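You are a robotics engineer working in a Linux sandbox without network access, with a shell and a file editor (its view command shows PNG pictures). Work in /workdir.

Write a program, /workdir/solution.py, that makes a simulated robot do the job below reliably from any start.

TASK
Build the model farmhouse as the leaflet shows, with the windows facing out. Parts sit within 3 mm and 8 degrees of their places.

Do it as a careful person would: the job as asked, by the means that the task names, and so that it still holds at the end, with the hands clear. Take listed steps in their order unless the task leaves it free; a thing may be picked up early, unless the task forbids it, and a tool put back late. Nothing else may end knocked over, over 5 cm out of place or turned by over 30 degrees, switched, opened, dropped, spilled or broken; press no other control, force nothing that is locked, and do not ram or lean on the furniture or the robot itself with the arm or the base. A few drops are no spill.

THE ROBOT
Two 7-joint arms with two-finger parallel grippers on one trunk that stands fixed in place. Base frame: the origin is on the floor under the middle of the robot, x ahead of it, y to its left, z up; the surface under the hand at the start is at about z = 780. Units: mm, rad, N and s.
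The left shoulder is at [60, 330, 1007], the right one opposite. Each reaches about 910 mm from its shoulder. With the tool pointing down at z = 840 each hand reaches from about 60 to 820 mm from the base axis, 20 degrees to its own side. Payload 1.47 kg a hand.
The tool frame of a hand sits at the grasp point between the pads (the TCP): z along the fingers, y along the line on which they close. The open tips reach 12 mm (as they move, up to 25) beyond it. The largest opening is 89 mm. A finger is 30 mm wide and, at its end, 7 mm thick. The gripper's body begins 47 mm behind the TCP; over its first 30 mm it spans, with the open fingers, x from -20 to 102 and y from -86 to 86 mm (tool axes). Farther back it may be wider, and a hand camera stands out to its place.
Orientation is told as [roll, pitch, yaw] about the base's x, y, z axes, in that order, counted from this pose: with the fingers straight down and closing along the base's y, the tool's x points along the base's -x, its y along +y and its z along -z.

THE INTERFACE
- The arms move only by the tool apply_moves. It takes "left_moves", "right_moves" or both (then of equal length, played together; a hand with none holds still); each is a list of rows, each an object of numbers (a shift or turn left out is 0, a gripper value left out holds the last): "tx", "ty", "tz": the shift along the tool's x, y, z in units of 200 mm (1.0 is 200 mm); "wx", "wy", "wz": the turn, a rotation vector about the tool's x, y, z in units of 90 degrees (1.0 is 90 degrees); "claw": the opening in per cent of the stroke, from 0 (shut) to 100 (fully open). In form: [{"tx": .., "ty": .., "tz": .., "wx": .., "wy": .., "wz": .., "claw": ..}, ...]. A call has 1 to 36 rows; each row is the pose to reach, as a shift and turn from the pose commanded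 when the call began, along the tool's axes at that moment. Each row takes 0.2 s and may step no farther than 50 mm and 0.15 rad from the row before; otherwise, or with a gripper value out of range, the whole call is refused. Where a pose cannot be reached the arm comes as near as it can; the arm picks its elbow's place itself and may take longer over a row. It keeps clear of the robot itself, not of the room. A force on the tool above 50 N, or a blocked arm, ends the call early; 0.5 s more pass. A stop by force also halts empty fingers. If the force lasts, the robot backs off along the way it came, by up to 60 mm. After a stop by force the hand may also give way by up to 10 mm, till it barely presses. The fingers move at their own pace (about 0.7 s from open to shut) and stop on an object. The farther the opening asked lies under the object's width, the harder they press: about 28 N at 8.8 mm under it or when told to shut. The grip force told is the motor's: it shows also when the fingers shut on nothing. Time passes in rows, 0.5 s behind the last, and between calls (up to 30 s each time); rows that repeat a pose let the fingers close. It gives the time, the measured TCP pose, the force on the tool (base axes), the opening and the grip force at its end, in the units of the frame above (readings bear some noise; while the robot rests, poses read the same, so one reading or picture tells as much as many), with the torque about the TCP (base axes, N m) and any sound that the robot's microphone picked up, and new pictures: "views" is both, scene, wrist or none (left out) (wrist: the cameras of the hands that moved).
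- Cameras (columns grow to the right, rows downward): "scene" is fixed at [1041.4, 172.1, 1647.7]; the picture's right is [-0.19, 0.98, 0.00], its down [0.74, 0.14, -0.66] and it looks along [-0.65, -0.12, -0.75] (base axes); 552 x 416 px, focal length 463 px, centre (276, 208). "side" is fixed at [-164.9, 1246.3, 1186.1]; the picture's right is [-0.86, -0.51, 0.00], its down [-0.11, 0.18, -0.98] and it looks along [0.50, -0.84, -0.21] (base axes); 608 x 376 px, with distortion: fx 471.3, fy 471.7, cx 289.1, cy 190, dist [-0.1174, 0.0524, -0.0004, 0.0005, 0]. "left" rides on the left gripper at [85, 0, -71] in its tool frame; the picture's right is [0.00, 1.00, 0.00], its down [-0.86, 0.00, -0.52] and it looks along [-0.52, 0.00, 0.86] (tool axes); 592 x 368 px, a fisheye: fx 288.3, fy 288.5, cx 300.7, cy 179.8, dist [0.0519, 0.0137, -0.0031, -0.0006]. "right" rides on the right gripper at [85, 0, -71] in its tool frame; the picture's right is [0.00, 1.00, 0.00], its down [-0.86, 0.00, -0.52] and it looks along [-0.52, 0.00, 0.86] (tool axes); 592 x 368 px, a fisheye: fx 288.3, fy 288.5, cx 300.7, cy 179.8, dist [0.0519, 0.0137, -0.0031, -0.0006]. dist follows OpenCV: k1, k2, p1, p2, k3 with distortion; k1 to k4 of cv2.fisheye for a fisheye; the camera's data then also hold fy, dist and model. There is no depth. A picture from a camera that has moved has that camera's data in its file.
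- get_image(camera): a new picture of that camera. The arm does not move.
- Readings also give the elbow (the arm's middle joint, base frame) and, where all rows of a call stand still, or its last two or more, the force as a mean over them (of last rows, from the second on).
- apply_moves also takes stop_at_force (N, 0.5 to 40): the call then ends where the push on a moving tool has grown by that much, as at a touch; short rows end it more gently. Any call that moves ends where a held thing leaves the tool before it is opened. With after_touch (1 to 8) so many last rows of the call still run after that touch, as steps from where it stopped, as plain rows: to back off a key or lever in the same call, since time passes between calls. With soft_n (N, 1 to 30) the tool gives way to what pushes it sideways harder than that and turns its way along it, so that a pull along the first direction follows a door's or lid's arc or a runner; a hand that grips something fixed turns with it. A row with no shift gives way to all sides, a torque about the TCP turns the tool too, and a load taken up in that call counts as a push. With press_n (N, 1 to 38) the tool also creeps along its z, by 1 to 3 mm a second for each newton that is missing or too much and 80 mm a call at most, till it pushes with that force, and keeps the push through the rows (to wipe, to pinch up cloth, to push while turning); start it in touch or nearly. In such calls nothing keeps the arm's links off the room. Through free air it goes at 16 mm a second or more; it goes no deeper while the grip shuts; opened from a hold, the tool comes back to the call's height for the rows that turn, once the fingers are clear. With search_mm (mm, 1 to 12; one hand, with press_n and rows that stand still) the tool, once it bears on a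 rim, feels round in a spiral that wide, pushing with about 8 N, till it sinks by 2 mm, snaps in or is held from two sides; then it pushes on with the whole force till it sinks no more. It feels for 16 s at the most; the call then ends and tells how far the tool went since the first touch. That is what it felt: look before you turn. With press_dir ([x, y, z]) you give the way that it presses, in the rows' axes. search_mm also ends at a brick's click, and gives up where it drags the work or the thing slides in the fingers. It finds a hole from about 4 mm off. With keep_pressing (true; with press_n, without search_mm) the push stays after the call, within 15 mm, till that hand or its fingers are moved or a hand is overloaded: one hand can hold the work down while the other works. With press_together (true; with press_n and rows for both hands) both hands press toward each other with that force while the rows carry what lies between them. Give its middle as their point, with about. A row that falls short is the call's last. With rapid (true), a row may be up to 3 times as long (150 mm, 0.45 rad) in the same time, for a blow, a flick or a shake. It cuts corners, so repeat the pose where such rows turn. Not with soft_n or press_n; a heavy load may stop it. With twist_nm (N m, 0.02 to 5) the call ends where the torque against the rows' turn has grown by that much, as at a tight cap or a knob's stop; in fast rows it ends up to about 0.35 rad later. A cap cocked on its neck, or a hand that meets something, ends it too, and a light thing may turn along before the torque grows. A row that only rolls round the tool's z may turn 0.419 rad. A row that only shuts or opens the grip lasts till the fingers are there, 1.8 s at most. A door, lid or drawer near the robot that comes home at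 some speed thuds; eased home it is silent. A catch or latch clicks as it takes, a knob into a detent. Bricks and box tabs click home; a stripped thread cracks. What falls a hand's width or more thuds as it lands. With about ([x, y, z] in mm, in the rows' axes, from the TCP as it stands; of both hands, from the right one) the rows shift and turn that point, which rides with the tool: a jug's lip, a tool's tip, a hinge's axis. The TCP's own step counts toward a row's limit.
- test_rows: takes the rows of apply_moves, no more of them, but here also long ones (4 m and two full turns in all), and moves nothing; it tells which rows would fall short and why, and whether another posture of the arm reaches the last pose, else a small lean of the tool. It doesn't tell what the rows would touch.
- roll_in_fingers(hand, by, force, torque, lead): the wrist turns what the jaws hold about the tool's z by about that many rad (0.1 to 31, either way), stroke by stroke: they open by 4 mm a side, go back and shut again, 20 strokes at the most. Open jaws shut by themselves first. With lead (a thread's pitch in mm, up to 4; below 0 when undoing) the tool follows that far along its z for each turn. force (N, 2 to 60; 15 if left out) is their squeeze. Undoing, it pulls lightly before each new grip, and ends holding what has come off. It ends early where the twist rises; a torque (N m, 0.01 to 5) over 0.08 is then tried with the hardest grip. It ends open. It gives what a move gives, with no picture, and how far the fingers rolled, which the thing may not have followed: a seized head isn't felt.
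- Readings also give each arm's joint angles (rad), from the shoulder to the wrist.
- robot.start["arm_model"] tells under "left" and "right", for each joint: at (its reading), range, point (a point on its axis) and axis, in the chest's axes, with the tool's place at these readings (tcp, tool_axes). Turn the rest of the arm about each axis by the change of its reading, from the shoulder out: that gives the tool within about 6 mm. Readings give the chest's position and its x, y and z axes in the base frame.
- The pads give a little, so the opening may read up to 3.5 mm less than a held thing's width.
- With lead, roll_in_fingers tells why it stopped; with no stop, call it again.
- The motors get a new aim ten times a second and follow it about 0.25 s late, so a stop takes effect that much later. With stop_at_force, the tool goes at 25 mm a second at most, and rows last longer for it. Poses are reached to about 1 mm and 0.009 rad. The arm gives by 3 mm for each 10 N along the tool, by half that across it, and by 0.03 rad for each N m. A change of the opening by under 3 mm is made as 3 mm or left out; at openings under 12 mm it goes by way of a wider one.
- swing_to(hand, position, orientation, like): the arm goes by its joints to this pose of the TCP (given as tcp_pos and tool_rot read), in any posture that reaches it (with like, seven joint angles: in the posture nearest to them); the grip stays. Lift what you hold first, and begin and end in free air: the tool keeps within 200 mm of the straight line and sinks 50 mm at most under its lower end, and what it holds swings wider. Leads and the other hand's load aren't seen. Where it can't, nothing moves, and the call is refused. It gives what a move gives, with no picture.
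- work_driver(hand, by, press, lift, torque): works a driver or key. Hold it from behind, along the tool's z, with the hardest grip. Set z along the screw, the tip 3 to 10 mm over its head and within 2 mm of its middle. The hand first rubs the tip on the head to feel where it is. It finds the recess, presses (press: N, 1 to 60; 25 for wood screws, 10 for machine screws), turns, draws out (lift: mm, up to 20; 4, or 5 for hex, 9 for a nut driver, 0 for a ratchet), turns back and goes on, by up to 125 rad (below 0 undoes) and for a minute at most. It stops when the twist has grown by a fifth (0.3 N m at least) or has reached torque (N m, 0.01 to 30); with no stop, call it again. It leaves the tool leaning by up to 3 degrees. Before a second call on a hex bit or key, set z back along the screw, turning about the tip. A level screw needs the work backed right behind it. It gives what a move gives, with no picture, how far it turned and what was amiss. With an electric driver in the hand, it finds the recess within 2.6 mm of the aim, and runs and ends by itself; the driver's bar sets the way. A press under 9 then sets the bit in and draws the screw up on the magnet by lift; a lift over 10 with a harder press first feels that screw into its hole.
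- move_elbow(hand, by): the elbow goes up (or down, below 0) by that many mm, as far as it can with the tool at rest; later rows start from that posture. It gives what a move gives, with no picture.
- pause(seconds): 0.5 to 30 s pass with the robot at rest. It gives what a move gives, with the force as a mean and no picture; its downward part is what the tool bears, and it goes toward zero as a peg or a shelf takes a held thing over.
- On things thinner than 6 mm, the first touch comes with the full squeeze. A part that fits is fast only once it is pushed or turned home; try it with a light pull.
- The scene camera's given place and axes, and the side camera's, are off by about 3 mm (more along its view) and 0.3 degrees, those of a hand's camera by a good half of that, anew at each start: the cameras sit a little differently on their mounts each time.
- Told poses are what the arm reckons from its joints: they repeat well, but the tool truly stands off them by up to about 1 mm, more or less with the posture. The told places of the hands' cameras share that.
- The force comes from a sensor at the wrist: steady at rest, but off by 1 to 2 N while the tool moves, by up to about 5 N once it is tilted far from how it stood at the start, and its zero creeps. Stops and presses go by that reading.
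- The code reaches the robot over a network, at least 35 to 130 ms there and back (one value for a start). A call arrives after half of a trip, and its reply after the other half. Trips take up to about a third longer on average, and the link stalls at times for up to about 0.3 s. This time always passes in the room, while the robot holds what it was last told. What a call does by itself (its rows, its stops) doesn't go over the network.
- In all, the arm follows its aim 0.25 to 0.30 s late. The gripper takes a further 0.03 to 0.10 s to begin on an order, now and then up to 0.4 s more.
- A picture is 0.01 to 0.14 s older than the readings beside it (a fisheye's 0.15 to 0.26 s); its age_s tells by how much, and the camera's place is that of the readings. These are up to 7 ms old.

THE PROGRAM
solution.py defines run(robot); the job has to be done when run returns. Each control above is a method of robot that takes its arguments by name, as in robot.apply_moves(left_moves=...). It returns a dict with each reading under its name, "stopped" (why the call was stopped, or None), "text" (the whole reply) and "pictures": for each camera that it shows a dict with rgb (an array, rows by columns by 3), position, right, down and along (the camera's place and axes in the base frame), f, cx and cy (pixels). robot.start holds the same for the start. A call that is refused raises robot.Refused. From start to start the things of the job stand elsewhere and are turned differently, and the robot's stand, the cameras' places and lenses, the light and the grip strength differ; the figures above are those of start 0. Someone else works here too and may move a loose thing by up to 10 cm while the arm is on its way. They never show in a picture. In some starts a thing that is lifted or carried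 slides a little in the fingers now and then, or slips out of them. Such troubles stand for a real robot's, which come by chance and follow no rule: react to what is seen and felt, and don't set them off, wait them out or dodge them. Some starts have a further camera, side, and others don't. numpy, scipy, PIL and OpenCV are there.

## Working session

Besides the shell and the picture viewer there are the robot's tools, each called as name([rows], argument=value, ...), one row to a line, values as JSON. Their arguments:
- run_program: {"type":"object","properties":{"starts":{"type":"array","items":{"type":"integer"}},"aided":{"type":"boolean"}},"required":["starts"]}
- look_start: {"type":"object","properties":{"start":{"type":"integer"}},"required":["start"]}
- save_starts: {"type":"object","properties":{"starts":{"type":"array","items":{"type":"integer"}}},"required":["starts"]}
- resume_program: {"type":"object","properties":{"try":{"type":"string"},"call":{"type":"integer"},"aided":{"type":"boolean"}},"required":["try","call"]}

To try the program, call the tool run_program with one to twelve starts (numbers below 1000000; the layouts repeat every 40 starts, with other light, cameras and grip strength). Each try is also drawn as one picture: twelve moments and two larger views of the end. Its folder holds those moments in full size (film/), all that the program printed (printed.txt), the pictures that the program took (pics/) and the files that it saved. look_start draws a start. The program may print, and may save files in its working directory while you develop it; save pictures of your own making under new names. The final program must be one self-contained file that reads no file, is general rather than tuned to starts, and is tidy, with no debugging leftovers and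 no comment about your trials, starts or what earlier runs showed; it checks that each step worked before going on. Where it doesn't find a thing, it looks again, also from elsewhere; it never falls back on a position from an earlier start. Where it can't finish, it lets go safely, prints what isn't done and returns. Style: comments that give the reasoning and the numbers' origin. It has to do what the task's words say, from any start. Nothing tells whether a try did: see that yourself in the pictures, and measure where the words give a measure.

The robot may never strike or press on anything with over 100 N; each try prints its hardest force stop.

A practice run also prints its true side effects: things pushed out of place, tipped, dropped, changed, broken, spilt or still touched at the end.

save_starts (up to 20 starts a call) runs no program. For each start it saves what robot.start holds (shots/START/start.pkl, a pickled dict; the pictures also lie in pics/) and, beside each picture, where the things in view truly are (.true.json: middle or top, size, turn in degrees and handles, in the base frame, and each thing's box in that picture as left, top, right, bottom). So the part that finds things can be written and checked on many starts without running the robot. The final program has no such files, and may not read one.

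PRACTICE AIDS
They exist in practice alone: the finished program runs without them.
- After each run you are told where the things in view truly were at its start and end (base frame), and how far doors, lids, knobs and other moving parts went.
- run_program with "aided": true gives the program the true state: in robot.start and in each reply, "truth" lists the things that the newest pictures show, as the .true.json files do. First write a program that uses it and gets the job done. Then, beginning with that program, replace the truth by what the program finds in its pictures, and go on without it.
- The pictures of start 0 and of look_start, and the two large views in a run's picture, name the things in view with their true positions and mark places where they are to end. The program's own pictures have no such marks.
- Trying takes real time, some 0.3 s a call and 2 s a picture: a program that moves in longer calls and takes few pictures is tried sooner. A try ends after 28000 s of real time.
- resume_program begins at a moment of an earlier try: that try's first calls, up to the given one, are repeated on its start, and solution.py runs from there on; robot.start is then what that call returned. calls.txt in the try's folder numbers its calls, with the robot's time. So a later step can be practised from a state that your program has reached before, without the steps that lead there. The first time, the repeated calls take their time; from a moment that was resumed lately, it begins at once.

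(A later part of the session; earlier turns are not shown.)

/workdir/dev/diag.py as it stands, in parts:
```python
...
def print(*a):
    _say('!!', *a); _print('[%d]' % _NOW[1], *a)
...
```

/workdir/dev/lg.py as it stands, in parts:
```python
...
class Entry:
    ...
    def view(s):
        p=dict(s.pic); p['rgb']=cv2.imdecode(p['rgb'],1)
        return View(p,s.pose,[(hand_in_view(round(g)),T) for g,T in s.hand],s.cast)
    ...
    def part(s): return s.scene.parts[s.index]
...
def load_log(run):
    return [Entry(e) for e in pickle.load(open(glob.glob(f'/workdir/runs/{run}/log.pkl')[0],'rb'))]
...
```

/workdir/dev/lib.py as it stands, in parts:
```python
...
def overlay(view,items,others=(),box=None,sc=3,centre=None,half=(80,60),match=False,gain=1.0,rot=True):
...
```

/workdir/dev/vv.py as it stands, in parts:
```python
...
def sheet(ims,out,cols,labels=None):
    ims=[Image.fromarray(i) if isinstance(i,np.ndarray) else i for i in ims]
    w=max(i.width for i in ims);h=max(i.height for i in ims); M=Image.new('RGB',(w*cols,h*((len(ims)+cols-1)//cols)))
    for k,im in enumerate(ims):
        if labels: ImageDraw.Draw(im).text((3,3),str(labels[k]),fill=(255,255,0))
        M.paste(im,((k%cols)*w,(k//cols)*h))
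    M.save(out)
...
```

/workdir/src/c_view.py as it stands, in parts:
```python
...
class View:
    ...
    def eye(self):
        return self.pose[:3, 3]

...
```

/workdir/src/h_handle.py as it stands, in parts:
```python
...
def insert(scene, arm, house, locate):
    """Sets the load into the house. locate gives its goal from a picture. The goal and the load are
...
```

```bash
cd /workdir && python dev/summ.py 028 6 13 24 | cut -c1-220; grep -v test_rows runs/028_start1016/diag.txt | grep -v -E "peck|track|straight|rim " | sed -n 1,200p | grep -n -i -E "window|DROP|DETECT long|FIND" | cut -c1-200; cat src/f_find.py
```

```text
== 6: 20 placed: tr-0.3 ba0.3 lo0.4 lo0.5 sh0.4x3 sh0.5x4 wi1.3 wi-0.3x4 sh0.6 sh0.5x10 lo0.4x3 lo0.4 sh0.4 sh0.6x3 ga0.4 ga0.4g4 ro0.3 tu-0.2 ch0.2x4 sp0.3
    [ 389|185]   load 0.34 0.2 -0.2 11.2 / -0.0 9.5 0.3 gap 15.1
    [ 589|281]   seat long beam 0.28 max 2.4 z -1.2..1.2 slant 44
    [ 750|365] EASE gable 444 -428 787 up -0.00 1.00 0.00
    [ 784|382] EASE gable 395 -132 796 up -0.00 1.00 -0.00
    [ 832|402]   load 0.19 -0.8 -0.3 0.9 / -0.1 -0.6 0.3 gap 14.1
    [ 933|457]   load 0.20 -0.2 -0.1 0.4 / -0.0 -0.5 -0.0 gap 19.5
    [ 936|458]   load 0.19 -0.3 -0.1 0.3 / 0.1 0.2 0.0 gap 19.5
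    [1036|509] END real 1269 cpu 81
== 13: 20 placed: tr0.8g2 ba0.5 lo0.6 lo0.5x2 sh-0.0x2 sh0.7 wi0.0 wi0.3 sh0.2x2 sh0.0 lo0.6x3 lo0.6 sh0.3x2 sh0.1 ga0.7 ga0.4x2 ro0.4 tu-0.0 ch-0.4 sp1.5
    [ 101| 35] !! the trough is no longer where it was
    [ 124| 48] DETECT trough cpu 4 0.57 at 533 -386 798 up -0.00 -0.00 1.00
    [ 812|398]   seat roof 0.64 max 2.5 z -2.3..0.6 slant 44
    [ 915|454] END real 1125 cpu 72
== 24: 20 placed: tr-0.3 ba0.3 lo0.3 lo0.3 sh0.3x3 sh0.1x4 wi0.0 wi0.0 sh0.2 sh0.5 lo1.4x6 lo0.6 sh0.3x2 sh0.9g3 ga0.4 ga0.6x2 ro0.7 tu-0.3 ch0.1x4 sp-0.6
    [ 619|310] EASE short beam 526 310 786 up 0.00 1.00 0.00
    [ 844|427]   seat roof 0.59 max 2.4 z -2.3..-1.0 slant 43
    [ 866|438]   load 0.24 -0.4 -0.1 0.4 / 0.0 -0.9 0.0 gap 19.4
    [ 954|489] END real 1168 cpu 73
4:[  84| 34] FIND 12 views; missing []
8:[ 129| 42] !! FORCED DROP trough 476 -69 852 house 501 51 817
9:[ 133| 44] !! dropped
11:[ 163| 59] FIND 5 views; missing []
23:[ 211| 83] !! FORCED DROP balcony 451 -28 896 house 501 50 817
24:[ 213| 85] !! dropped
27:[ 246|101] FIND 5 views; missing []
39:[ 317|129] !! FORCED DROP long beam 458 195 897 house 500 50 824
40:[ 320|131] !! dropped
42:[ 347|145] DETECT long beam cpu 11 0.49 at 458 198 804 up -0.10 0.05 0.99
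43:[ 347|145] FIND 5 views; missing []
80:[ 518|228] GRASP left window beam at 521 270 797 cost 0.3 gap 23 tilt 0/0 lean 0 tip -15 -1 -6 -> 478 51 865 real 647
81:[ 521|230]   confirm window beam 0.60 0.3 1.0 1.1 / 0.5 0.1 -0.3
87:[ 560|249]   seat window beam 0.27 max 1.1 z -0.2..0.4 slant 45
88:[ 560|249] PLACED window beam seen off by -0.5 -0.5 0.1 / -1.8 0.1 0.2 house 514.9 50.2 788.8 -90.0
89:[ 560|249] GRASP left window beam at 498 485 799 cost 0.6 gap 23 tilt 0/0 lean 0 tip 19 -1 -9 -> 551 50 864 real 698
90:[ 565|251]   confirm window beam 0.54 0.1 -0.7 0.4 / -0.5 -0.1 -0.1
92:[ 576|257] !! FORCED DROP window beam 500 336 914 house 501 50 830
93:[ 578|259] !! dropped
94:[ 592|270] DETECT long beam cpu 6 0.52 at 484 308 798 up -0.00 -0.00 1.00
95:[ 592|270] FIND 5 views; missing []
96:[ 592|270] GRASP left window beam at 484 308 798 cost 0.4 gap 23 tilt 0/0 lean 0 tip -15 -1 -7 -> 551 50 864 real 737
97:[ 603|272]   confirm window beam 0.62 0.5 0.2 0.7 / 0.1 -0.5 -0.1
103:[ 636|289]   seat window beam 0.42 max 0.5 z -0.2..-0.1 slant 45
104:[ 636|289] PLACED window beam seen off by -0.1 0.2 -0.2 / -0.2 -0.0 0.1 house 513.8 50.0 789.6 -90.3
162:[ 915|426] !! FORCED DROP gable 478 51 960 house 501 51 844
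163:[ 918|428] !! dropped
167:[ 951|445] FIND 5 views; missing []
189:[1078|497] !! FORCED DROP roof 549 -132 1008 house 500 49 860
190:[1081|499] !! dropped
192:[1097|510] FIND 5 views; missing []


# ----------------------------------------------------------------------------------------------
# Finding parts in the pictures.
# ----------------------------------------------------------------------------------------------
SEEN, FOUND, SURE = 0.22, 0.3, 0.45


def likeness(tones, paint, level=1.0):
    """0 to 1. Upright faces (level 0) are darker, and light and shade leave brightness a weak clue."""
    bright, warm, yellow = PAINTS[paint]
    misfit = (((tones[..., 0] - bright + 0.75 * (1 - level)) / 0.5) ** 2 + ((tones[..., 2] - yellow) / 0.12) ** 2
              + ((tones[..., 1] - warm) / (0.3 if paint == 'red' else 0.1)) ** 2)
    return np.exp(-misfit / 2)


def facing_tones(shape, T, view, others, chosen):
    """The tones at those of the chosen face samples that the picture shows, and which they are."""
    points, normals = apply(T, shape.face + 0.3 * shape.face_normal), shape.face_normal @ T[:3, :3].T
    shown = chosen & (dot(unit(view.eye - points), normals) > 0.3)
    shown[shown] = view.sees(points[shown], [(shape, T), *others])
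    return (sample(view.tones, view.project(points[shown])[:, None])[:, 0] if shown.any() else np.zeros((0, 3))), shown


def agreement(shape, T, views, others):
    """How well the pictures bear out the shape at T, from 0 to 1. It takes the paint, and edges both
    along and across it, so that the table's rim is no beam. What is hardly seen scores low."""
    sparse = np.isin(shape.face_paint, list(PAINTS)) & (np.arange(len(shape.face)) % 4 == 0)
    found, asked, paints = np.zeros(3), np.zeros(3), [np.zeros(min(sparse.sum() // 40, 8) + 2)]
    # Upright edges are short and faint, and those at the foot are lost in shadow.
    height = shape.edge @ T[2, :3]
    worth = np.where(np.abs(shape.edge_way @ T[2, :3]) > 0.7, 0.02, np.where(height < height.min() + 2, 0.3, 1))
    for view in views:
        visible = visible_edges(shape, T, view, others)
        if len(visible[0]):
            _, _, offset, weight, wanted = match_edges(shape, T, view, visible, 2)
            direction = np.abs(shape.edge_way[visible[0]]).argmax(1)
            found += np.bincount(direction, worth[visible[0]] * np.minimum(weight / 0.7, wanted) * np.exp(-(offset / 1.4) ** 2), 3)
            asked += np.bincount(direction, worth[visible[0]] * wanted, 3)
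        tones, shown = facing_tones(shape, T, view, others, sparse)
        level = np.maximum(shape.face_normal[shown] @ T[2, :3], 0)
        for paint in set(shape.face_paint[shown]):
            own = shape.face_paint[shown] == paint
            paints.append(likeness(tones[own], paint, level[own]))
    edges = np.exp(np.average(np.log((found + 0.3) / (asked + 1.5)), weights=np.sqrt(asked) + 1e-6))
    return edges * np.sqrt(np.concatenate(paints).mean())


def views_of(shape, T, views, most=5):
    """The pictures that show the shape at T nearest and most fully."""
    points = apply(T, shape.face[::len(shape.face) // 16])
    worth = {view: view.sees(points).mean() / np.linalg.norm(view.eye - points.mean(0)) for view in views}
    return sorted(filter(worth.get, views), key=worth.get, reverse=True)[:most]


def near(point, solids, reach=110):
    return [(solid, T) for solid, T in solids if np.linalg.norm(apply(T, solid.middle) - point) < solid.radius + reach]


def overlap(shape, T, solids):
    """The share of the shape that would lie inside other things."""
    inner = apply(T, (shape.face - 1.7 * shape.face_normal)[::5])
    inside = np.zeros(len(inner), bool)
    for solid, at in near(inner.mean(0), solids, shape.radius):
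        inside |= solid.gaps(apply(inv(at), inner)).min(1) < 0
    return inside.mean()


class Layers:
    """The pictures thrown onto level planes and averaged there. An edge or a paint that is really
    at a plane's height falls on the same cell from all pictures; all else is smeared."""
    CELL, STEP, WAYS, RIM = 2.0, 4.5, 8, 64

    def __init__(self, views, low, high):
        self.views, self.low = views, np.asarray(low[:2]) - self.RIM * self.CELL
        self.shape = tuple((((np.asarray(high[:2]) - low[:2]) / self.CELL + 2 * self.RIM) // 8 * 8 + 8).astype(int))
        self.layers, self.open = {}, []
        for view in views:
            rays = grid(*[np.linspace(-2, 2, 201)] * 2, 1).reshape(-1, 3)
            points = apply(view.pose, 400 * unit(rays))
            hidden = view.project(points[~view.sees(points, border=-1000)])
            mask = np.full(view.size[::-1], 1, np.float32)
            for u, v in hidden[((hidden > -8) & (hidden < view.size + 8)).all(1)].round().astype(int):
                cv2.circle(mask, (u, v), 8, 0, -1)
            self.open.append(cv2.copyMakeBorder(mask[4:-4, 4:-4], 4, 4, 4, 4, cv2.BORDER_CONSTANT, value=0))

    def layer(self, k):
        """For the k-th plane above the table: the edges' strength in each direction, and each paint."""
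        if k not in self.layers:
            total = np.zeros((self.WAYS + len(PAINTS), *self.shape), np.float32)
            count = np.full(self.shape, 0.15, np.float32)
            for view, unhidden in zip(self.views, self.open):
                # Only the cells within 300 mm of the camera are sharp enough. Their pixels vary smoothly.
                first = np.clip((view.eye[:2] - 300 - self.low) / self.CELL // 8 * 8, 0, self.shape).astype(int)
                last = np.minimum(first + 304, self.shape)
                if (last <= first).any():
                    continue
                coarse = grid(*(low + self.CELL * (np.arange(a, b, 4) + 1.5) for low, a, b in zip(self.low, first, last)),
                              TABLE_Z + k * self.STEP)[:, :, 0]
                known = np.dstack([view.project(coarse), np.clip(3 * unit(view.eye - coarse)[..., 2] - 1.6, 0, 1)])
                fine = cv2.resize(known.astype(np.float32), None, fx=4, fy=4, interpolation=cv2.INTER_LINEAR)
                tones, weight = sample(view.tones, fine[..., :2]), sample(unhidden, fine[..., :2]) * fine[..., 2]
                slopes = [cv2.Scharr(tones * np.float32([1, 1.5, 1.5]), cv2.CV_32F, n, 1 - n, scale=1 / 32) for n in (0, 1)]
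                xx, xy, yy = (cv2.transform(slopes[i] * slopes[j], np.ones((1, 3))) for i, j in ((0, 0), (0, 1), (1, 1)))
                size = np.sqrt(np.hypot(xx - yy, 2 * xy))
                strength, cos, sin = weight * size / (size + 0.08), (xx - yy) / (size ** 2 + 1e-9), 2 * xy / (size ** 2 + 1e-9)
                window = np.s_[first[0]:last[0], first[1]:last[1]]
                for n, angle in enumerate(np.arange(self.WAYS) * 2 * np.pi / self.WAYS):
                    total[n][window] += strength * np.maximum(3 * (cos * float(np.cos(angle)) + sin * float(np.sin(angle))) - 2, 0)
                planes = np.moveaxis(np.ascontiguousarray(np.moveaxis(tones, -1, 0)), 0, -1)
                for n, paint in enumerate(PAINTS, self.WAYS):
                    total[n][window] += weight * likeness(planes, paint, 0.8)
                count[window] += weight
            self.layers[k] = (255 * total / count).astype(np.int16)
        return self.layers[k]

    def cells(self):
        """The points that are searched."""
        return grid(*(low + self.CELL * np.arange(self.RIM, n - self.RIM) for low, n in zip(self.low, self.shape)), 0)[:, :, 0]

    def mean(self, points, channels, height):
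        total = np.zeros(np.subtract(self.shape, 2 * self.RIM), np.int16)
        cells = np.round(points[:, :2] / self.CELL).astype(int) + self.RIM
        for (i, j), k, channel in zip(cells, np.round((points[:, 2] + height - TABLE_Z) / self.STEP).astype(int), channels):
            total += self.layer(k)[channel, i:i + total.shape[0], j:j + total.shape[1]]
        return total.astype(np.float32) / (255 * max(len(points), 1))

    def search(self, kind, rests, supports):
        """Poses at which the kind's edges and paints, as seen from above, turn up; the best first.
        supports maps the heights on which it might lie to the cells where it might."""
        shape, cells, found = kind.sought, self.cells(), []
        for rest in rests:
            rest = lying(shape, rest)
            edges, ways, faces, paints = template(shape, rest)
            lengthwise = np.abs(ways % 180 - 90) < 45
            period = min([360, *(abs(heading(same[:3, 0])) for same in (rest @ twin @ inv(rest) for twin in kind.twins[1:])
                                 if same[2, 2] > 0.99)])
            yaws = np.linspace(0, period, int(np.ceil(period * shape.radius / 270)), endpoint=False)
            for height, allowed in supports.items():
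                best, best_yaw = np.zeros(allowed.shape, np.float32), np.zeros(allowed.shape)
                for yaw in yaws:
                    way = np.round((ways + yaw) / 180 * self.WAYS).astype(int) % self.WAYS
                    score = self.mean(apply(turn(Z, yaw), faces), self.WAYS + paints, height)
                    for group in (lengthwise, ~lengthwise):
                        score *= self.mean(apply(turn(Z, yaw), edges[group]), way[group], height)
                    best_yaw[score > best] = yaw
                    np.maximum(best, score, out=best)
                best *= allowed
                peaks = np.argwhere((best == cv2.dilate(best, np.ones((7, 7)))) & (best > 0.015))
                found += [(best[i, j], shift(*cells[i, j, :2], height) @ turn(Z, best_yaw[i, j]) @ rest) for i, j in peaks]
        return sorted(found, key=lambda item: -item[0])


def lying(shape, rest):
    """The pose in which the shape, turned by rest, lies on the origin."""
    middle = apply(rest, shape.middle)
    return shift(-middle[0], -middle[1], -apply(rest, shape.corners)[:, 2].min()) @ rest


def template(shape, T):
    """A few dozen points of edges (with the heading across each) and of faces (with their paints)
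    that show from above when the shape is at T."""
    def spread(keep, most):
        return np.flatnonzero(keep)[np.linspace(0, keep.sum() - 1, min(most, keep.sum())).astype(int)]

    above, up = apply(inv(T), [0, 0, 5000]), T[2, :3]
    rise = shape.edge_normals @ up
    edges = spread(((rise > 0.3).any(1) & shape.edge_sharp | (rise > 0.05).any(1) & (rise < 0.05).any(1)) & (np.abs(shape.edge_way @ up) < 0.6)
                   & ~shape.hides(above, shape.edge + 0.5 * shape.edge_out), 56)
    faces = spread((shape.face_normal @ up > 0.3) & np.isin(shape.face_paint, list(PAINTS))
                   & ~shape.hides(above, shape.face + 0.5 * shape.face_normal), 24)
    return (apply(T, shape.edge[edges]), heading(shape.edge_way[edges] @ T[:3, :3].T) + 90,
            apply(T, shape.face[faces]), np.array([list(PAINTS).index(paint) for paint in shape.face_paint[faces]]))


def refine(kind, T, views, solids, spread=(4, 4, 3, 8, 8, 8), reaches=(6, 4, 3, 2, 2)):
    """The part fitted to the pictures from T on, and how well it then agrees with them."""
    views, others = views_of(kind.shape, T, views), near(apply(T, kind.shape.middle), solids)
    T = fit([(kind.shape, UPRIGHT)], T, views, others, np.array(spread), reaches)
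    return agreement(kind.shape, T, views, others), T


def detect(scene, layers, kind, wanted, last_places, fallen, on_rim):
    """The poses of up to so many parts of this kind. One that has fallen may lie or lean on other things.
    With on_rim it looks for those that have tipped over the board's rim, which tilts a beam by 8 degrees."""
    views, solids, tried = layers.views, scene.solids(), []
    # A part that was left in the house may seem to reach a little into it.
    fitted = [item for item in (refine(kind, T, views, solids) for T in last_places) if overlap(kind.shape, item[1], solids) < 0.4]
    rests = propped(kind, [8]) if on_rim else [*kind.rests, *propped(kind, [14, 28, 42] * fallen)]
    for _, T in layers.search(kind, rests, supports(scene, layers.cells(), kind, fallen)):
        # Pine on the pine table shows so faintly that it may come after dozens of places on the board's rim.
        least = SURE if len(tried) < 12 + 5 * wanted + 30 * fallen else FOUND
        if len(tried) >= 3 + 2 * wanted + 10 * fallen and len(best_apart(kind, fitted, least)) >= wanted or len(tried) >= 70:
            break
        repeated = any(np.linalg.norm(T[:3, 3] - U[:3, 3]) < 12 and apart(kind.twin_near(T, U), U)[1] < 20 - 8 * fallen for U in tried)
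        if not repeated and overlap(kind.shape, T, solids) < 0.1:
            tried.append(T)
            score, T = refine(kind, T, views, solids)
            # A part that has slid off the rim leans, which the level template does not.
            if 0.25 * SURE < score < SURE:
                score, T = max((score, T), *(refine(kind, U, views, solids) for U in leanings(kind, tried[-1])), key=first)
            if overlap(kind.shape, T, solids) < 0.1:
                fitted.append((score, T))
    return [right_way_up(kind, T, views, solids, fallen) for T in best_apart(kind, fitted, FOUND)[:wanted]]


def propped(kind, angles):
    """The ways in which a part may lie with one end raised on something. Short parts do not stay so."""
    ways = []
    for rest in kind.rests:
        size = np.ptp(apply(rest, kind.shape.corners), axis=0)
        for axis, length in ((Y, size[0]), (X, size[1])):
            for angle in np.outer(angles, BOTH).ravel() if length > 60 else ():
                T = turn(axis, angle) @ rest
                if all(((T @ kind.twins)[:, 2, :3] @ U[2, :3]).max() < 0.999 for U in ways):
                    ways.append(T)
    return ways


def right_way_up(kind, T, views, solids, fallen):
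    """Of the ways in which the part fills the same space as at T, the one that suits the pictures best."""
    middle, size, tried = shift(*kind.shape.middle), kind.shape.high - kind.shape.low, []
    for R in sorted(Rotation.create_group('O').as_matrix(), key=lambda R: -np.trace(R)):
        U = T @ middle @ np.block([[R, np.zeros((3, 1))], [np.zeros(3), 1]]) @ inv(middle)
        lies = kind.rest_angle(U) < kind.rest_angle(T) + 10
        if lies and np.abs(np.abs(R) @ size - size).max() < 3.5 and all(kind.misfit(U, other)[1] > 45 for other in tried):
            tried.append(U)
    fitted = [refine(kind, U, views, solids, (3, 3, 3, 5, 5, 5)) for U in tried]
    if fallen and kind in MARKS:
        fitted = [(score * 2 ** shows_mark(kind, U, views, solids), U) for score, U in fitted]
    # Parts are laid out upright, so another way up has to score clearly better.
    _, T = max(fitted, key=lambda item: item[0] * (1 if kind.is_upright(item[1]) else 0.8))
    return kind.settled(T)


def shows_mark(kind, T, views, solids):
    """Up to 1 if the pictures show the part's coloured mark where T has it, down to -1 if they do not.
    From over 300 mm a mark blurs into the body, so such pictures have no say."""
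    (mark, body, own), others = MARKS[kind], [(kind.shape, T), *near(T[:3, 3], solids)]
    reds = [facing_tones(mark, T, view, others, True)[0][:, 1] for view in views if np.linalg.norm(view.eye - T[:3, 3]) < 300]
    votes = [np.clip(2 * (np.median(red) - body) / (own - body) - 1, -1, 1) for red in reds if len(red) > 0.2 * len(mark.face)]
    return sum(votes) / max(len(votes), 1)


def has_windows(T, views, others):
    """Whether the -y side of the long beam at T has windows; None if no picture shows that side.
    Their red over green lies about 0.35 under that of the larch beside them."""
    shape, differences = WINDOW.shape, []
    side = (shape.face_normal[:, 1] < -0.9) & (np.abs(shape.face[:, 2]) < 5)
    panes, wood = side & (shape.face_paint == 'window'), side & (np.abs(np.abs(shape.face[:, 0]) - 19) > 8)
    for view in views_of(shape, T, views, 8):
        on_panes, on_wood = (facing_tones(shape, T, view, others, chosen)[0] for chosen in (panes, wood))
        if len(on_panes) > 0.4 * panes.sum() and len(on_wood) > 20 and np.linalg.norm(view.eye - T[:3, 3]) < 380:
            differences.append(np.median(on_wood[:, 1]) - np.median(on_panes[:, 1]))
    return np.median(differences) > 0.16 if differences else None


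def first(items):
    return items[0]


def leanings(kind, T):
    middle, along = apply(T, kind.shape.middle), T[:3, np.argmax(kind.shape.high - kind.shape.low)]
    return [about(middle, turn(axis, s * angle)) @ T for axis, angle in ((along, 25), (np.cross(along, Z), 8)) for s in BOTH]


def best_apart(kind, fitted, least):
    """The fitted poses that score enough, the best first, without those that lie in a better one."""
    kept = []
    for score, T in sorted(fitted, key=lambda item: -item[0]):
        if score > least and overlap(kind.shape, T, [(kind.shape, U) for U in kept]) < 0.1:
            kept.append(T)
    return kept


def supports(scene, cells, kind, fallen):
    """For each height at which a part's lowest point might be, the cells at which its middle might."""
    on_board = (scene.ground(cells) == MAT_Z).astype(np.uint8)
    # The table ends 25 mm before the board, and nothing lies behind the leaflet.
    x, y = np.moveaxis(apply(inv(scene.board), cells)[..., :2], -1, 0)
    free = (x > BOARD.low[0] - 25) & ~((x > LEAFLET_PLACE[0, 3]) & (np.abs(y - LEAFLET_PLACE[1, 3]) < LEAFLET.high[1]))
    low, high = free & (cv2.erode(on_board, np.ones((5, 5))) == 0), free & (cv2.dilate(on_board, np.ones((21, 21))) > 0)
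    found = {TABLE_Z: low, (TABLE_Z + MAT_Z) / 2: low & high, MAT_Z: high}
    if fallen:
        points = np.vstack([np.zeros((0, 3)), *(surface(part.kind.shape, part.pose) for part in scene.parts)])
        index = np.round((points[:, :2] - cells[0, 0, :2]) / Layers.CELL).astype(int)
        inside, tops = ((index >= 0) & (index < free.shape)).all(1), np.zeros(free.shape)
        np.maximum.at(tops, tuple(index[inside].T), points[inside, 2])
        tops = ndimage.maximum_filter(tops, 15)
        found.update({height: free & (tops > height - 3) for height in np.arange(MAT_Z + Layers.STEP, tops.max() + 3, Layers.STEP)})
    return found
```

```bash
cd /workdir && cat dev/lg.py; cat dev/ends.py; ls runs/028_start1016 runs/028_start1016/pics | head -30
```

```text
import sys; sys.path.insert(0,'/workdir/dev')
from lib import *
KINDS={k.name:k for k in KIT+[WINDOW]}
class Entry:
    def __init__(s,e):
        s.__dict__.update(e); s.e=e
    def view(s):
        p=dict(s.pic); p['rgb']=cv2.imdecode(p['rgb'],1)
        return View(p,s.pose,[(hand_in_view(round(g)),T) for g,T in s.hand],s.cast)
    def scene(s):
        sc=Scene(s.board); sc.parts=[Part(KINDS[n] if pcs is None else Kind(n,pcs,spins(1),spacing=3.0),T) for n,T,pcs in s.parts]; return sc
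    @property
    def part(s): return s.scene.parts[s.index]
    @property
    def name(s): return s.parts[s.index][0] if s.index is not None else None
    @property
    def tool(s): return s.hand[0][1]
def load_log(run):
    return [Entry(e) for e in pickle.load(open(glob.glob(f'/workdir/runs/{run}/log.pkl')[0],'rb'))]
if __name__=='__main__':
    # lg.py run call[,call..] [half] [scale]
    L=load_log(sys.argv[1]); half=int(sys.argv[3]) if len(sys.argv)>3 else 110; sc=float(sys.argv[4]) if len(sys.argv)>4 else 2; ims=[]; labels=[]
    for c in map(int,sys.argv[2].split(',')):
        e=[e for e in L if e.call==c][0]; v=e.view
        if half: ims.append(overlay(v,[(e.part.kind.shape,e.part.pose)] if len(sys.argv)>5 else [],e.scene.solids(e.part),centre=e.part.middle,half=(half,half),sc=sc))
        else: ims.append(Image.fromarray(v.rgb).rotate(180))
        labels.append(f'{c} {e.what} {e.name}')
    sheet(ims,'/tmp/a.png',min(len(ims),max(1,1400//ims[0].width)),labels)
import sys,glob,json,os
import numpy as np
from PIL import Image, ImageDraw
# ends.py RUN [starts]: last wrist picture (the spire's check) and the last film frame of each run
ds=sorted(glob.glob(f'/workdir/runs/{sys.argv[1]}_start*'),key=lambda d:int(d.split('start')[1]))
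ds=[d for d in ds if len(sys.argv)<3 or d.split('start')[1] in sys.argv[2:]]
W,H=420,330; cols=4; o=Image.new('RGB',(W*cols,H*((len(ds)+cols-1)//cols)))
for k,d in enumerate(ds):
    f=sorted(glob.glob(d+'/pics/*.png'),key=lambda f:int(os.path.basename(f).split('_')[0]))[-1]
    im=Image.open(f).crop((296-W//2,368-H,296+W//2,368)); ImageDraw.Draw(im).text((3,3),d.split('/')[-1],fill=(255,255,0)); o.paste(im,(k%cols*W,k//cols*H))
o.save('/tmp/a.png')
runs/028_start1016:
calls.txt
diag.txt
film
film.png
log.pkl
pecks.pkl
pics
printed.txt
solution.py

runs/028_start1016/pics:
000_left.json
000_left.png
000_right.json
000_right.png
000_scene.json
000_scene.png
000_side.json
000_side.png
008_right.json
008_right.png
010_right.json
010_right.png
013_right.json
013_right.png
016_right.json
016_right.png
018_right.json
018_right.png
```

```bash
cd /workdir && rm -f /tmp/a.png && python - <<'E'
import sys; sys.path.insert(0,'dev')
from lg import *
L=load_log('028_start1016')
for e in L:
    if 249<e.call<310: print(e.call,e.what,e.name, e.view.eye.round() if e.what in('find','seat','confirm') else '')
ims=[];labels=[]
for e in L:
    if (e.call==270 and e.what=='find') or (e.call in(251,272,289) and e.what in('confirm','seat')):
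        c=np.array([484,308,798.]) if e.call in(270,272) else e.part.middle
        ims.append(overlay(e.view,[],[],centre=c,half=(100,100),sc=1.7)); labels.append(f'{e.call} {e.what} {e.view.eye.round()}')
sheet(ims,'/tmp/a.png',4,labels)
E
```

```text
251 confirm window beam [496. 381. 937.]
270 find None [ 470.  242. 1002.]
270 find None [ 575.  277. 1003.]
270 find None [ 405.  336. 1003.]
270 find None [ 576.  397. 1002.]
270 find None [ 470.  431. 1003.]
272 confirm window beam [571. 262. 936.]
278 confirm house [ 551.  -50. 1003.]
278 load window beam 
278 track house 
279 load window beam 
279 track house 
289 track house 
289 seat window beam [427.  49. 989.]
291 confirm short beam [569. 186. 937.]
297 confirm house [ 429.    3. 1012.]
297 load short beam 
297 track house 
298 load short beam 
298 track house 
308 track house 
308 seat short beam [ 513. -120.  997.]
```

View /tmp/a.png

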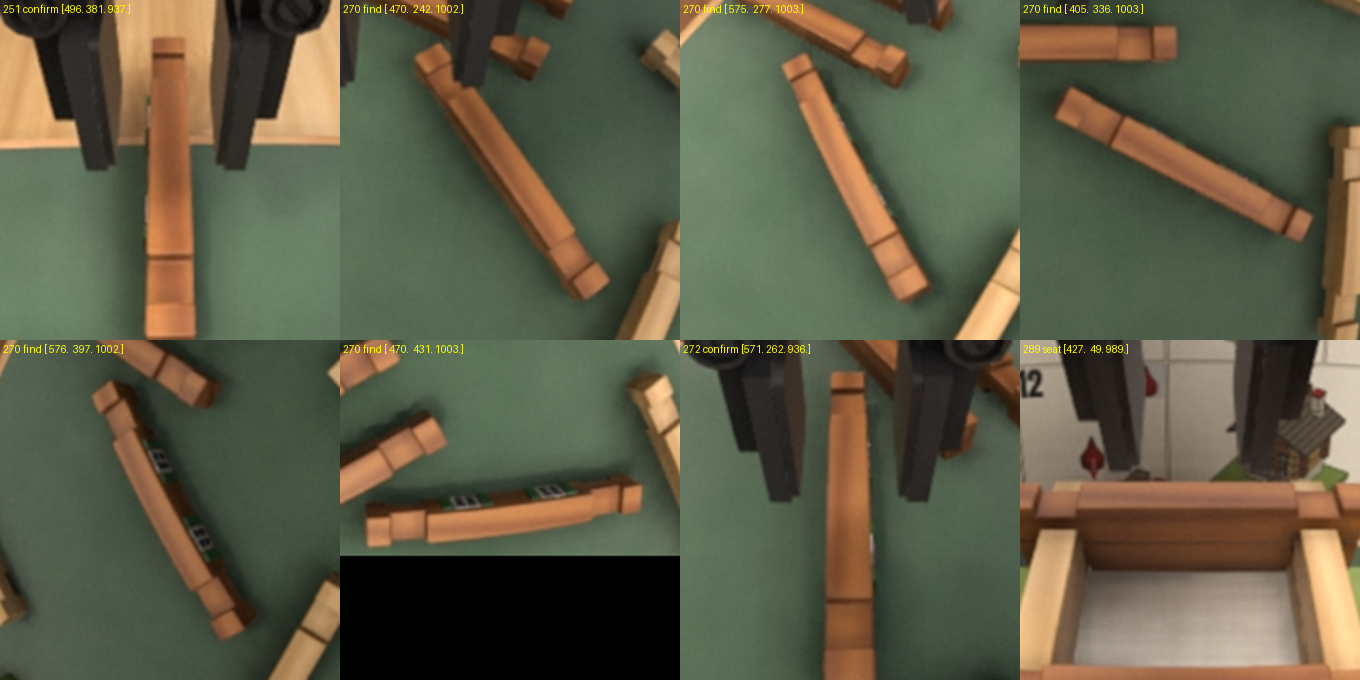

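```bash
cd /workdir && grep -v test_rows runs/028_start1028/diag.txt | grep -v -E "peck|track|straight|rim " | tail -75 | cut -c1-190
```

```text
[ 733|290] !! FORCED DROP short beam 420 97 909 house 400 50 827
[ 735|292] !! dropped
[ 743|296]   swing right -44 -> -14 0.1 -0.3 -0.5 / 0.0 0.2 0.1
[ 763|306] DETECT short beam cpu 11 0.54 at 413 69 860 up -0.00 0.00 1.00
[ 763|306] FIND 5 views; missing []
[ 763|306] GRASP left short beam at 413 69 860 cost 1.4 gap 22 tilt 0/0 lean 0 tip 12 0 0 -> 414 96 856 real 953
[ 794|308]   confirm short beam 0.65 -0.9 0.1 0.7 / 0.2 -0.1 0.1
[ 799|310]   lower 0.3 off -0.4 0.3 0.0 / 0.2 -0.1 0.2 F 0.1 -1.0 0.2 -
[ 803|314]   confirm house 0.57 -1.1 -1.3 -0.2 / -0.2 0.2 -0.3
[ 803|314]   load 0.45 -0.2 -0.0 0.1 / 0.0 -0.0 -0.1 gap 13.9
[ 805|315]   load 0.48 -0.4 0.0 0.4 / -0.0 -0.2 -0.0 gap 13.9
[ 808|317]   lower 18.8 off 0.4 -0.6 -0.0 / 0.4 -0.1 0.2 F 0.5 -1.4 0.6 stopped in row 4 
[ 810|319] !! FORCE left 0.0 -1.7 8.0 at 401 95 897 tilt 0
[ 834|329]   load 0.37 2.2 -0.1 0.9 / -0.0 0.2 0.1 gap 13.9
[ 838|331]   lower 12.5 off -0.0 -0.5 -0.0 / 0.4 -0.1 0.1 F -0.1 -1.0 0.3 stopped in row 9 
[ 860|343]   load 0.36 0.1 0.0 -0.5 / -0.0 -0.1 -0.1 gap 13.9
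[ 864|345]   lower 12.7 off 1.3 0.0 0.0 / -0.1 -0.1 -0.0 F 0.5 -1.2 0.4 stopped in row 8 
[ 933|368] !! the short beam catches on the way into its place
[ 941|371]   load 0.40 -0.5 -0.1 0.2 / -0.0 -0.3 0.2 gap 13.9
[ 946|373]   lower 3.4 off 0.1 -0.1 -0.0 / -0.1 -0.4 -0.2 F 0.5 -1.4 0.5 stopped in row 11
[ 951|377]   confirm short beam 0.69 -2.3 -0.1 -0.4 / 0.1 -0.7 -0.1
[ 981|391] DETECT short beam cpu 9 0.63 at 351 -85 799 up -0.00 0.00 1.00
[ 981|391] FIND 5 views; missing []
[ 981|391] GRASP left short beam at 351 -85 799 cost 1.4 gap 22 tilt 0/0 lean 0 tip -12 0 0 -> 414 95 855 real 1264
[ 995|393]   confirm short beam 0.73 -0.2 -0.5 0.8 / 0.0 -0.5 -0.2
[1000|395]   lower -0.2 off 0.1 0.5 0.0 / 0.2 -0.1 0.1 F 0.6 -1.0 -0.3 -
[1005|399]   confirm house 0.63 -0.3 0.2 0.2 / -0.2 -0.6 0.0
[1005|399]   load 0.55 0.3 -0.0 0.1 / -0.0 0.1 0.1 gap 13.9
[1008|400]   load 0.50 0.0 -0.0 -0.1 / 0.0 0.2 0.0 gap 13.9
[1012|402]   lower 9.9 off -0.8 -0.1 0.0 / 0.2 -0.4 0.2 F 0.5 -0.9 0.7 stopped in row 12
[1040|415]   seat short beam 0.55 max 1.4 z -0.7..0.8 slant 45
[1040|415] PLACED short beam seen off by -0.8 -0.2 0.1 / -0.7 -1.1 -0.1 house 413.1 50.0 789.4 -90.3
[1040|415] GRASP left window beam at 420 269 799 cost 1.0 gap 23 tilt 15/15 lean 0 tip -24 -1 -3 -> 377 50 864 real 1342
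[1047|417]   confirm window beam 0.61 1.0 -0.8 1.1 / -0.7 -0.0 0.0
[1052|419]   lower -0.1 off 0.3 0.8 0.0 / 0.2 0.2 0.1 F 0.6 -0.8 0.0 -
[1056|423] !! FORCED DROP window beam 412 223 914 house 399 50 826
[1059|425] !! dropped
[1076|436] DETECT long beam cpu 12 0.56 at 415 227 811 up 0.22 0.01 0.98
[1076|436] FIND 5 views; missing []
[1076|436] GRASP left window beam at 414 227 811 cost 0.7 gap 23 tilt 2/15 lean 0 tip 14 -1 -3 -> 377 50 864 real 1387
[1090|438]   confirm window beam 0.52 -0.0 -0.6 1.8 / -0.2 0.4 -0.0
[1095|440]   lower -0.1 off -0.1 -0.5 -0.0 / -0.2 0.2 0.0 F 0.3 -1.1 -0.1 -
[1101|444]   confirm house 0.56 0.6 -0.1 0.5 / -0.3 -0.0 0.1
[1101|444]   load 0.35 -0.0 -0.0 0.1 / -0.1 -0.2 0.0 gap 15.5
[1104|445]   load 0.37 -0.4 -0.0 0.6 / 0.0 -0.2 -0.1 gap 15.5
[1108|447]   lower 9.2 off -0.7 -0.4 -0.0 / 0.1 -0.1 0.1 F 0.2 -1.0 0.7 stopped in row 13
[1138|462]   seat window beam 0.31 max 1.9 z -0.8..0.5 slant 45
[1138|462] PLACED window beam seen off by -0.4 -1.4 -0.1 / -0.3 0.5 0.2 house 413.3 49.6 789.8 -90.3
[1145|464] GRASP left window beam at 489 501 798 cost 0.8 gap 23 tilt 0/0 lean 0 tip 19 -1 -7 -> 450 50 865 real 1463
[1148|466]   confirm window beam 0.56 0.2 0.9 0.3 / 0.2 -0.0 0.1
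[1154|468]   lower -0.7 off -0.1 -0.2 0.0 / 0.0 -0.2 -0.2 F 0.5 -0.6 -0.2 -
[1159|472] !! FORCED DROP window beam 471 219 890 house 399 50 831
[1161|474] !! dropped
[1178|485] DETECT long beam cpu 12 0.58 at 407 169 807 up 0.13 -0.07 0.99
[1178|485] FIND 5 views; missing []
[1206|491] EASE long beam 407 169 807 up 0.13 -0.07 0.99
[1224|493] GRASP right long beam at 407 169 807 cost 8.9 gap 20 tilt 23/15 lean 0 tip -41 0 3 -> 324 -190 797 real 1555
[1232|495]   confirm long beam 0.62 0.4 1.0 0.2 / -0.1 0.2 0.1
[1236|497]   lower -0.0 off 0.2 0.2 -0.0 / -0.2 -0.1 0.1 F -0.4 0.0 -0.3 -
[1245|501]   load 0.44 -0.3 -0.2 0.0 / 0.1 -0.3 0.1 gap 13.9
[1249|503]   lower 0.8 off -0.4 -0.4 -0.0 / -0.1 0.0 0.2 F -0.8 -0.2 1.4 stopped in row 12
[1254|507]   confirm long beam 0.67 -0.8 0.1 -0.3 / 0.1 0.3 0.0
[1258|509] !! no way was found to bring a window beam to its place
[1258|509] !! no way was found to bring a window beam to its place
[1258|509] !! no way was found to bring a window beam to its place
[1258|509] !! no way was found to bring a window beam to its place
[1258|509] !! no way was found to bring a window beam to its place
[1258|509] !! no way was found to bring a window beam to its place
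[1258|509] !! no way was found to bring a window beam to its place
[1258|509] !! no way was found to bring a window beam to its place
[1258|509] !! no way was found to bring a window beam to its place
[1258|509] !! no way was found to bring a window beam to its place
[1258|509] !! Not done: the window beam could not be set in. Still to be set in: window beam, short beam, short beam, long beam, long beam, short beam, short beam, gable, gable, roof, turret
[1263|512]   swing right -47 -> -16 -0.1 -0.3 0.4 / 0.2 -0.0 0.1
[1263|512] END real 1595 cpu 291
```

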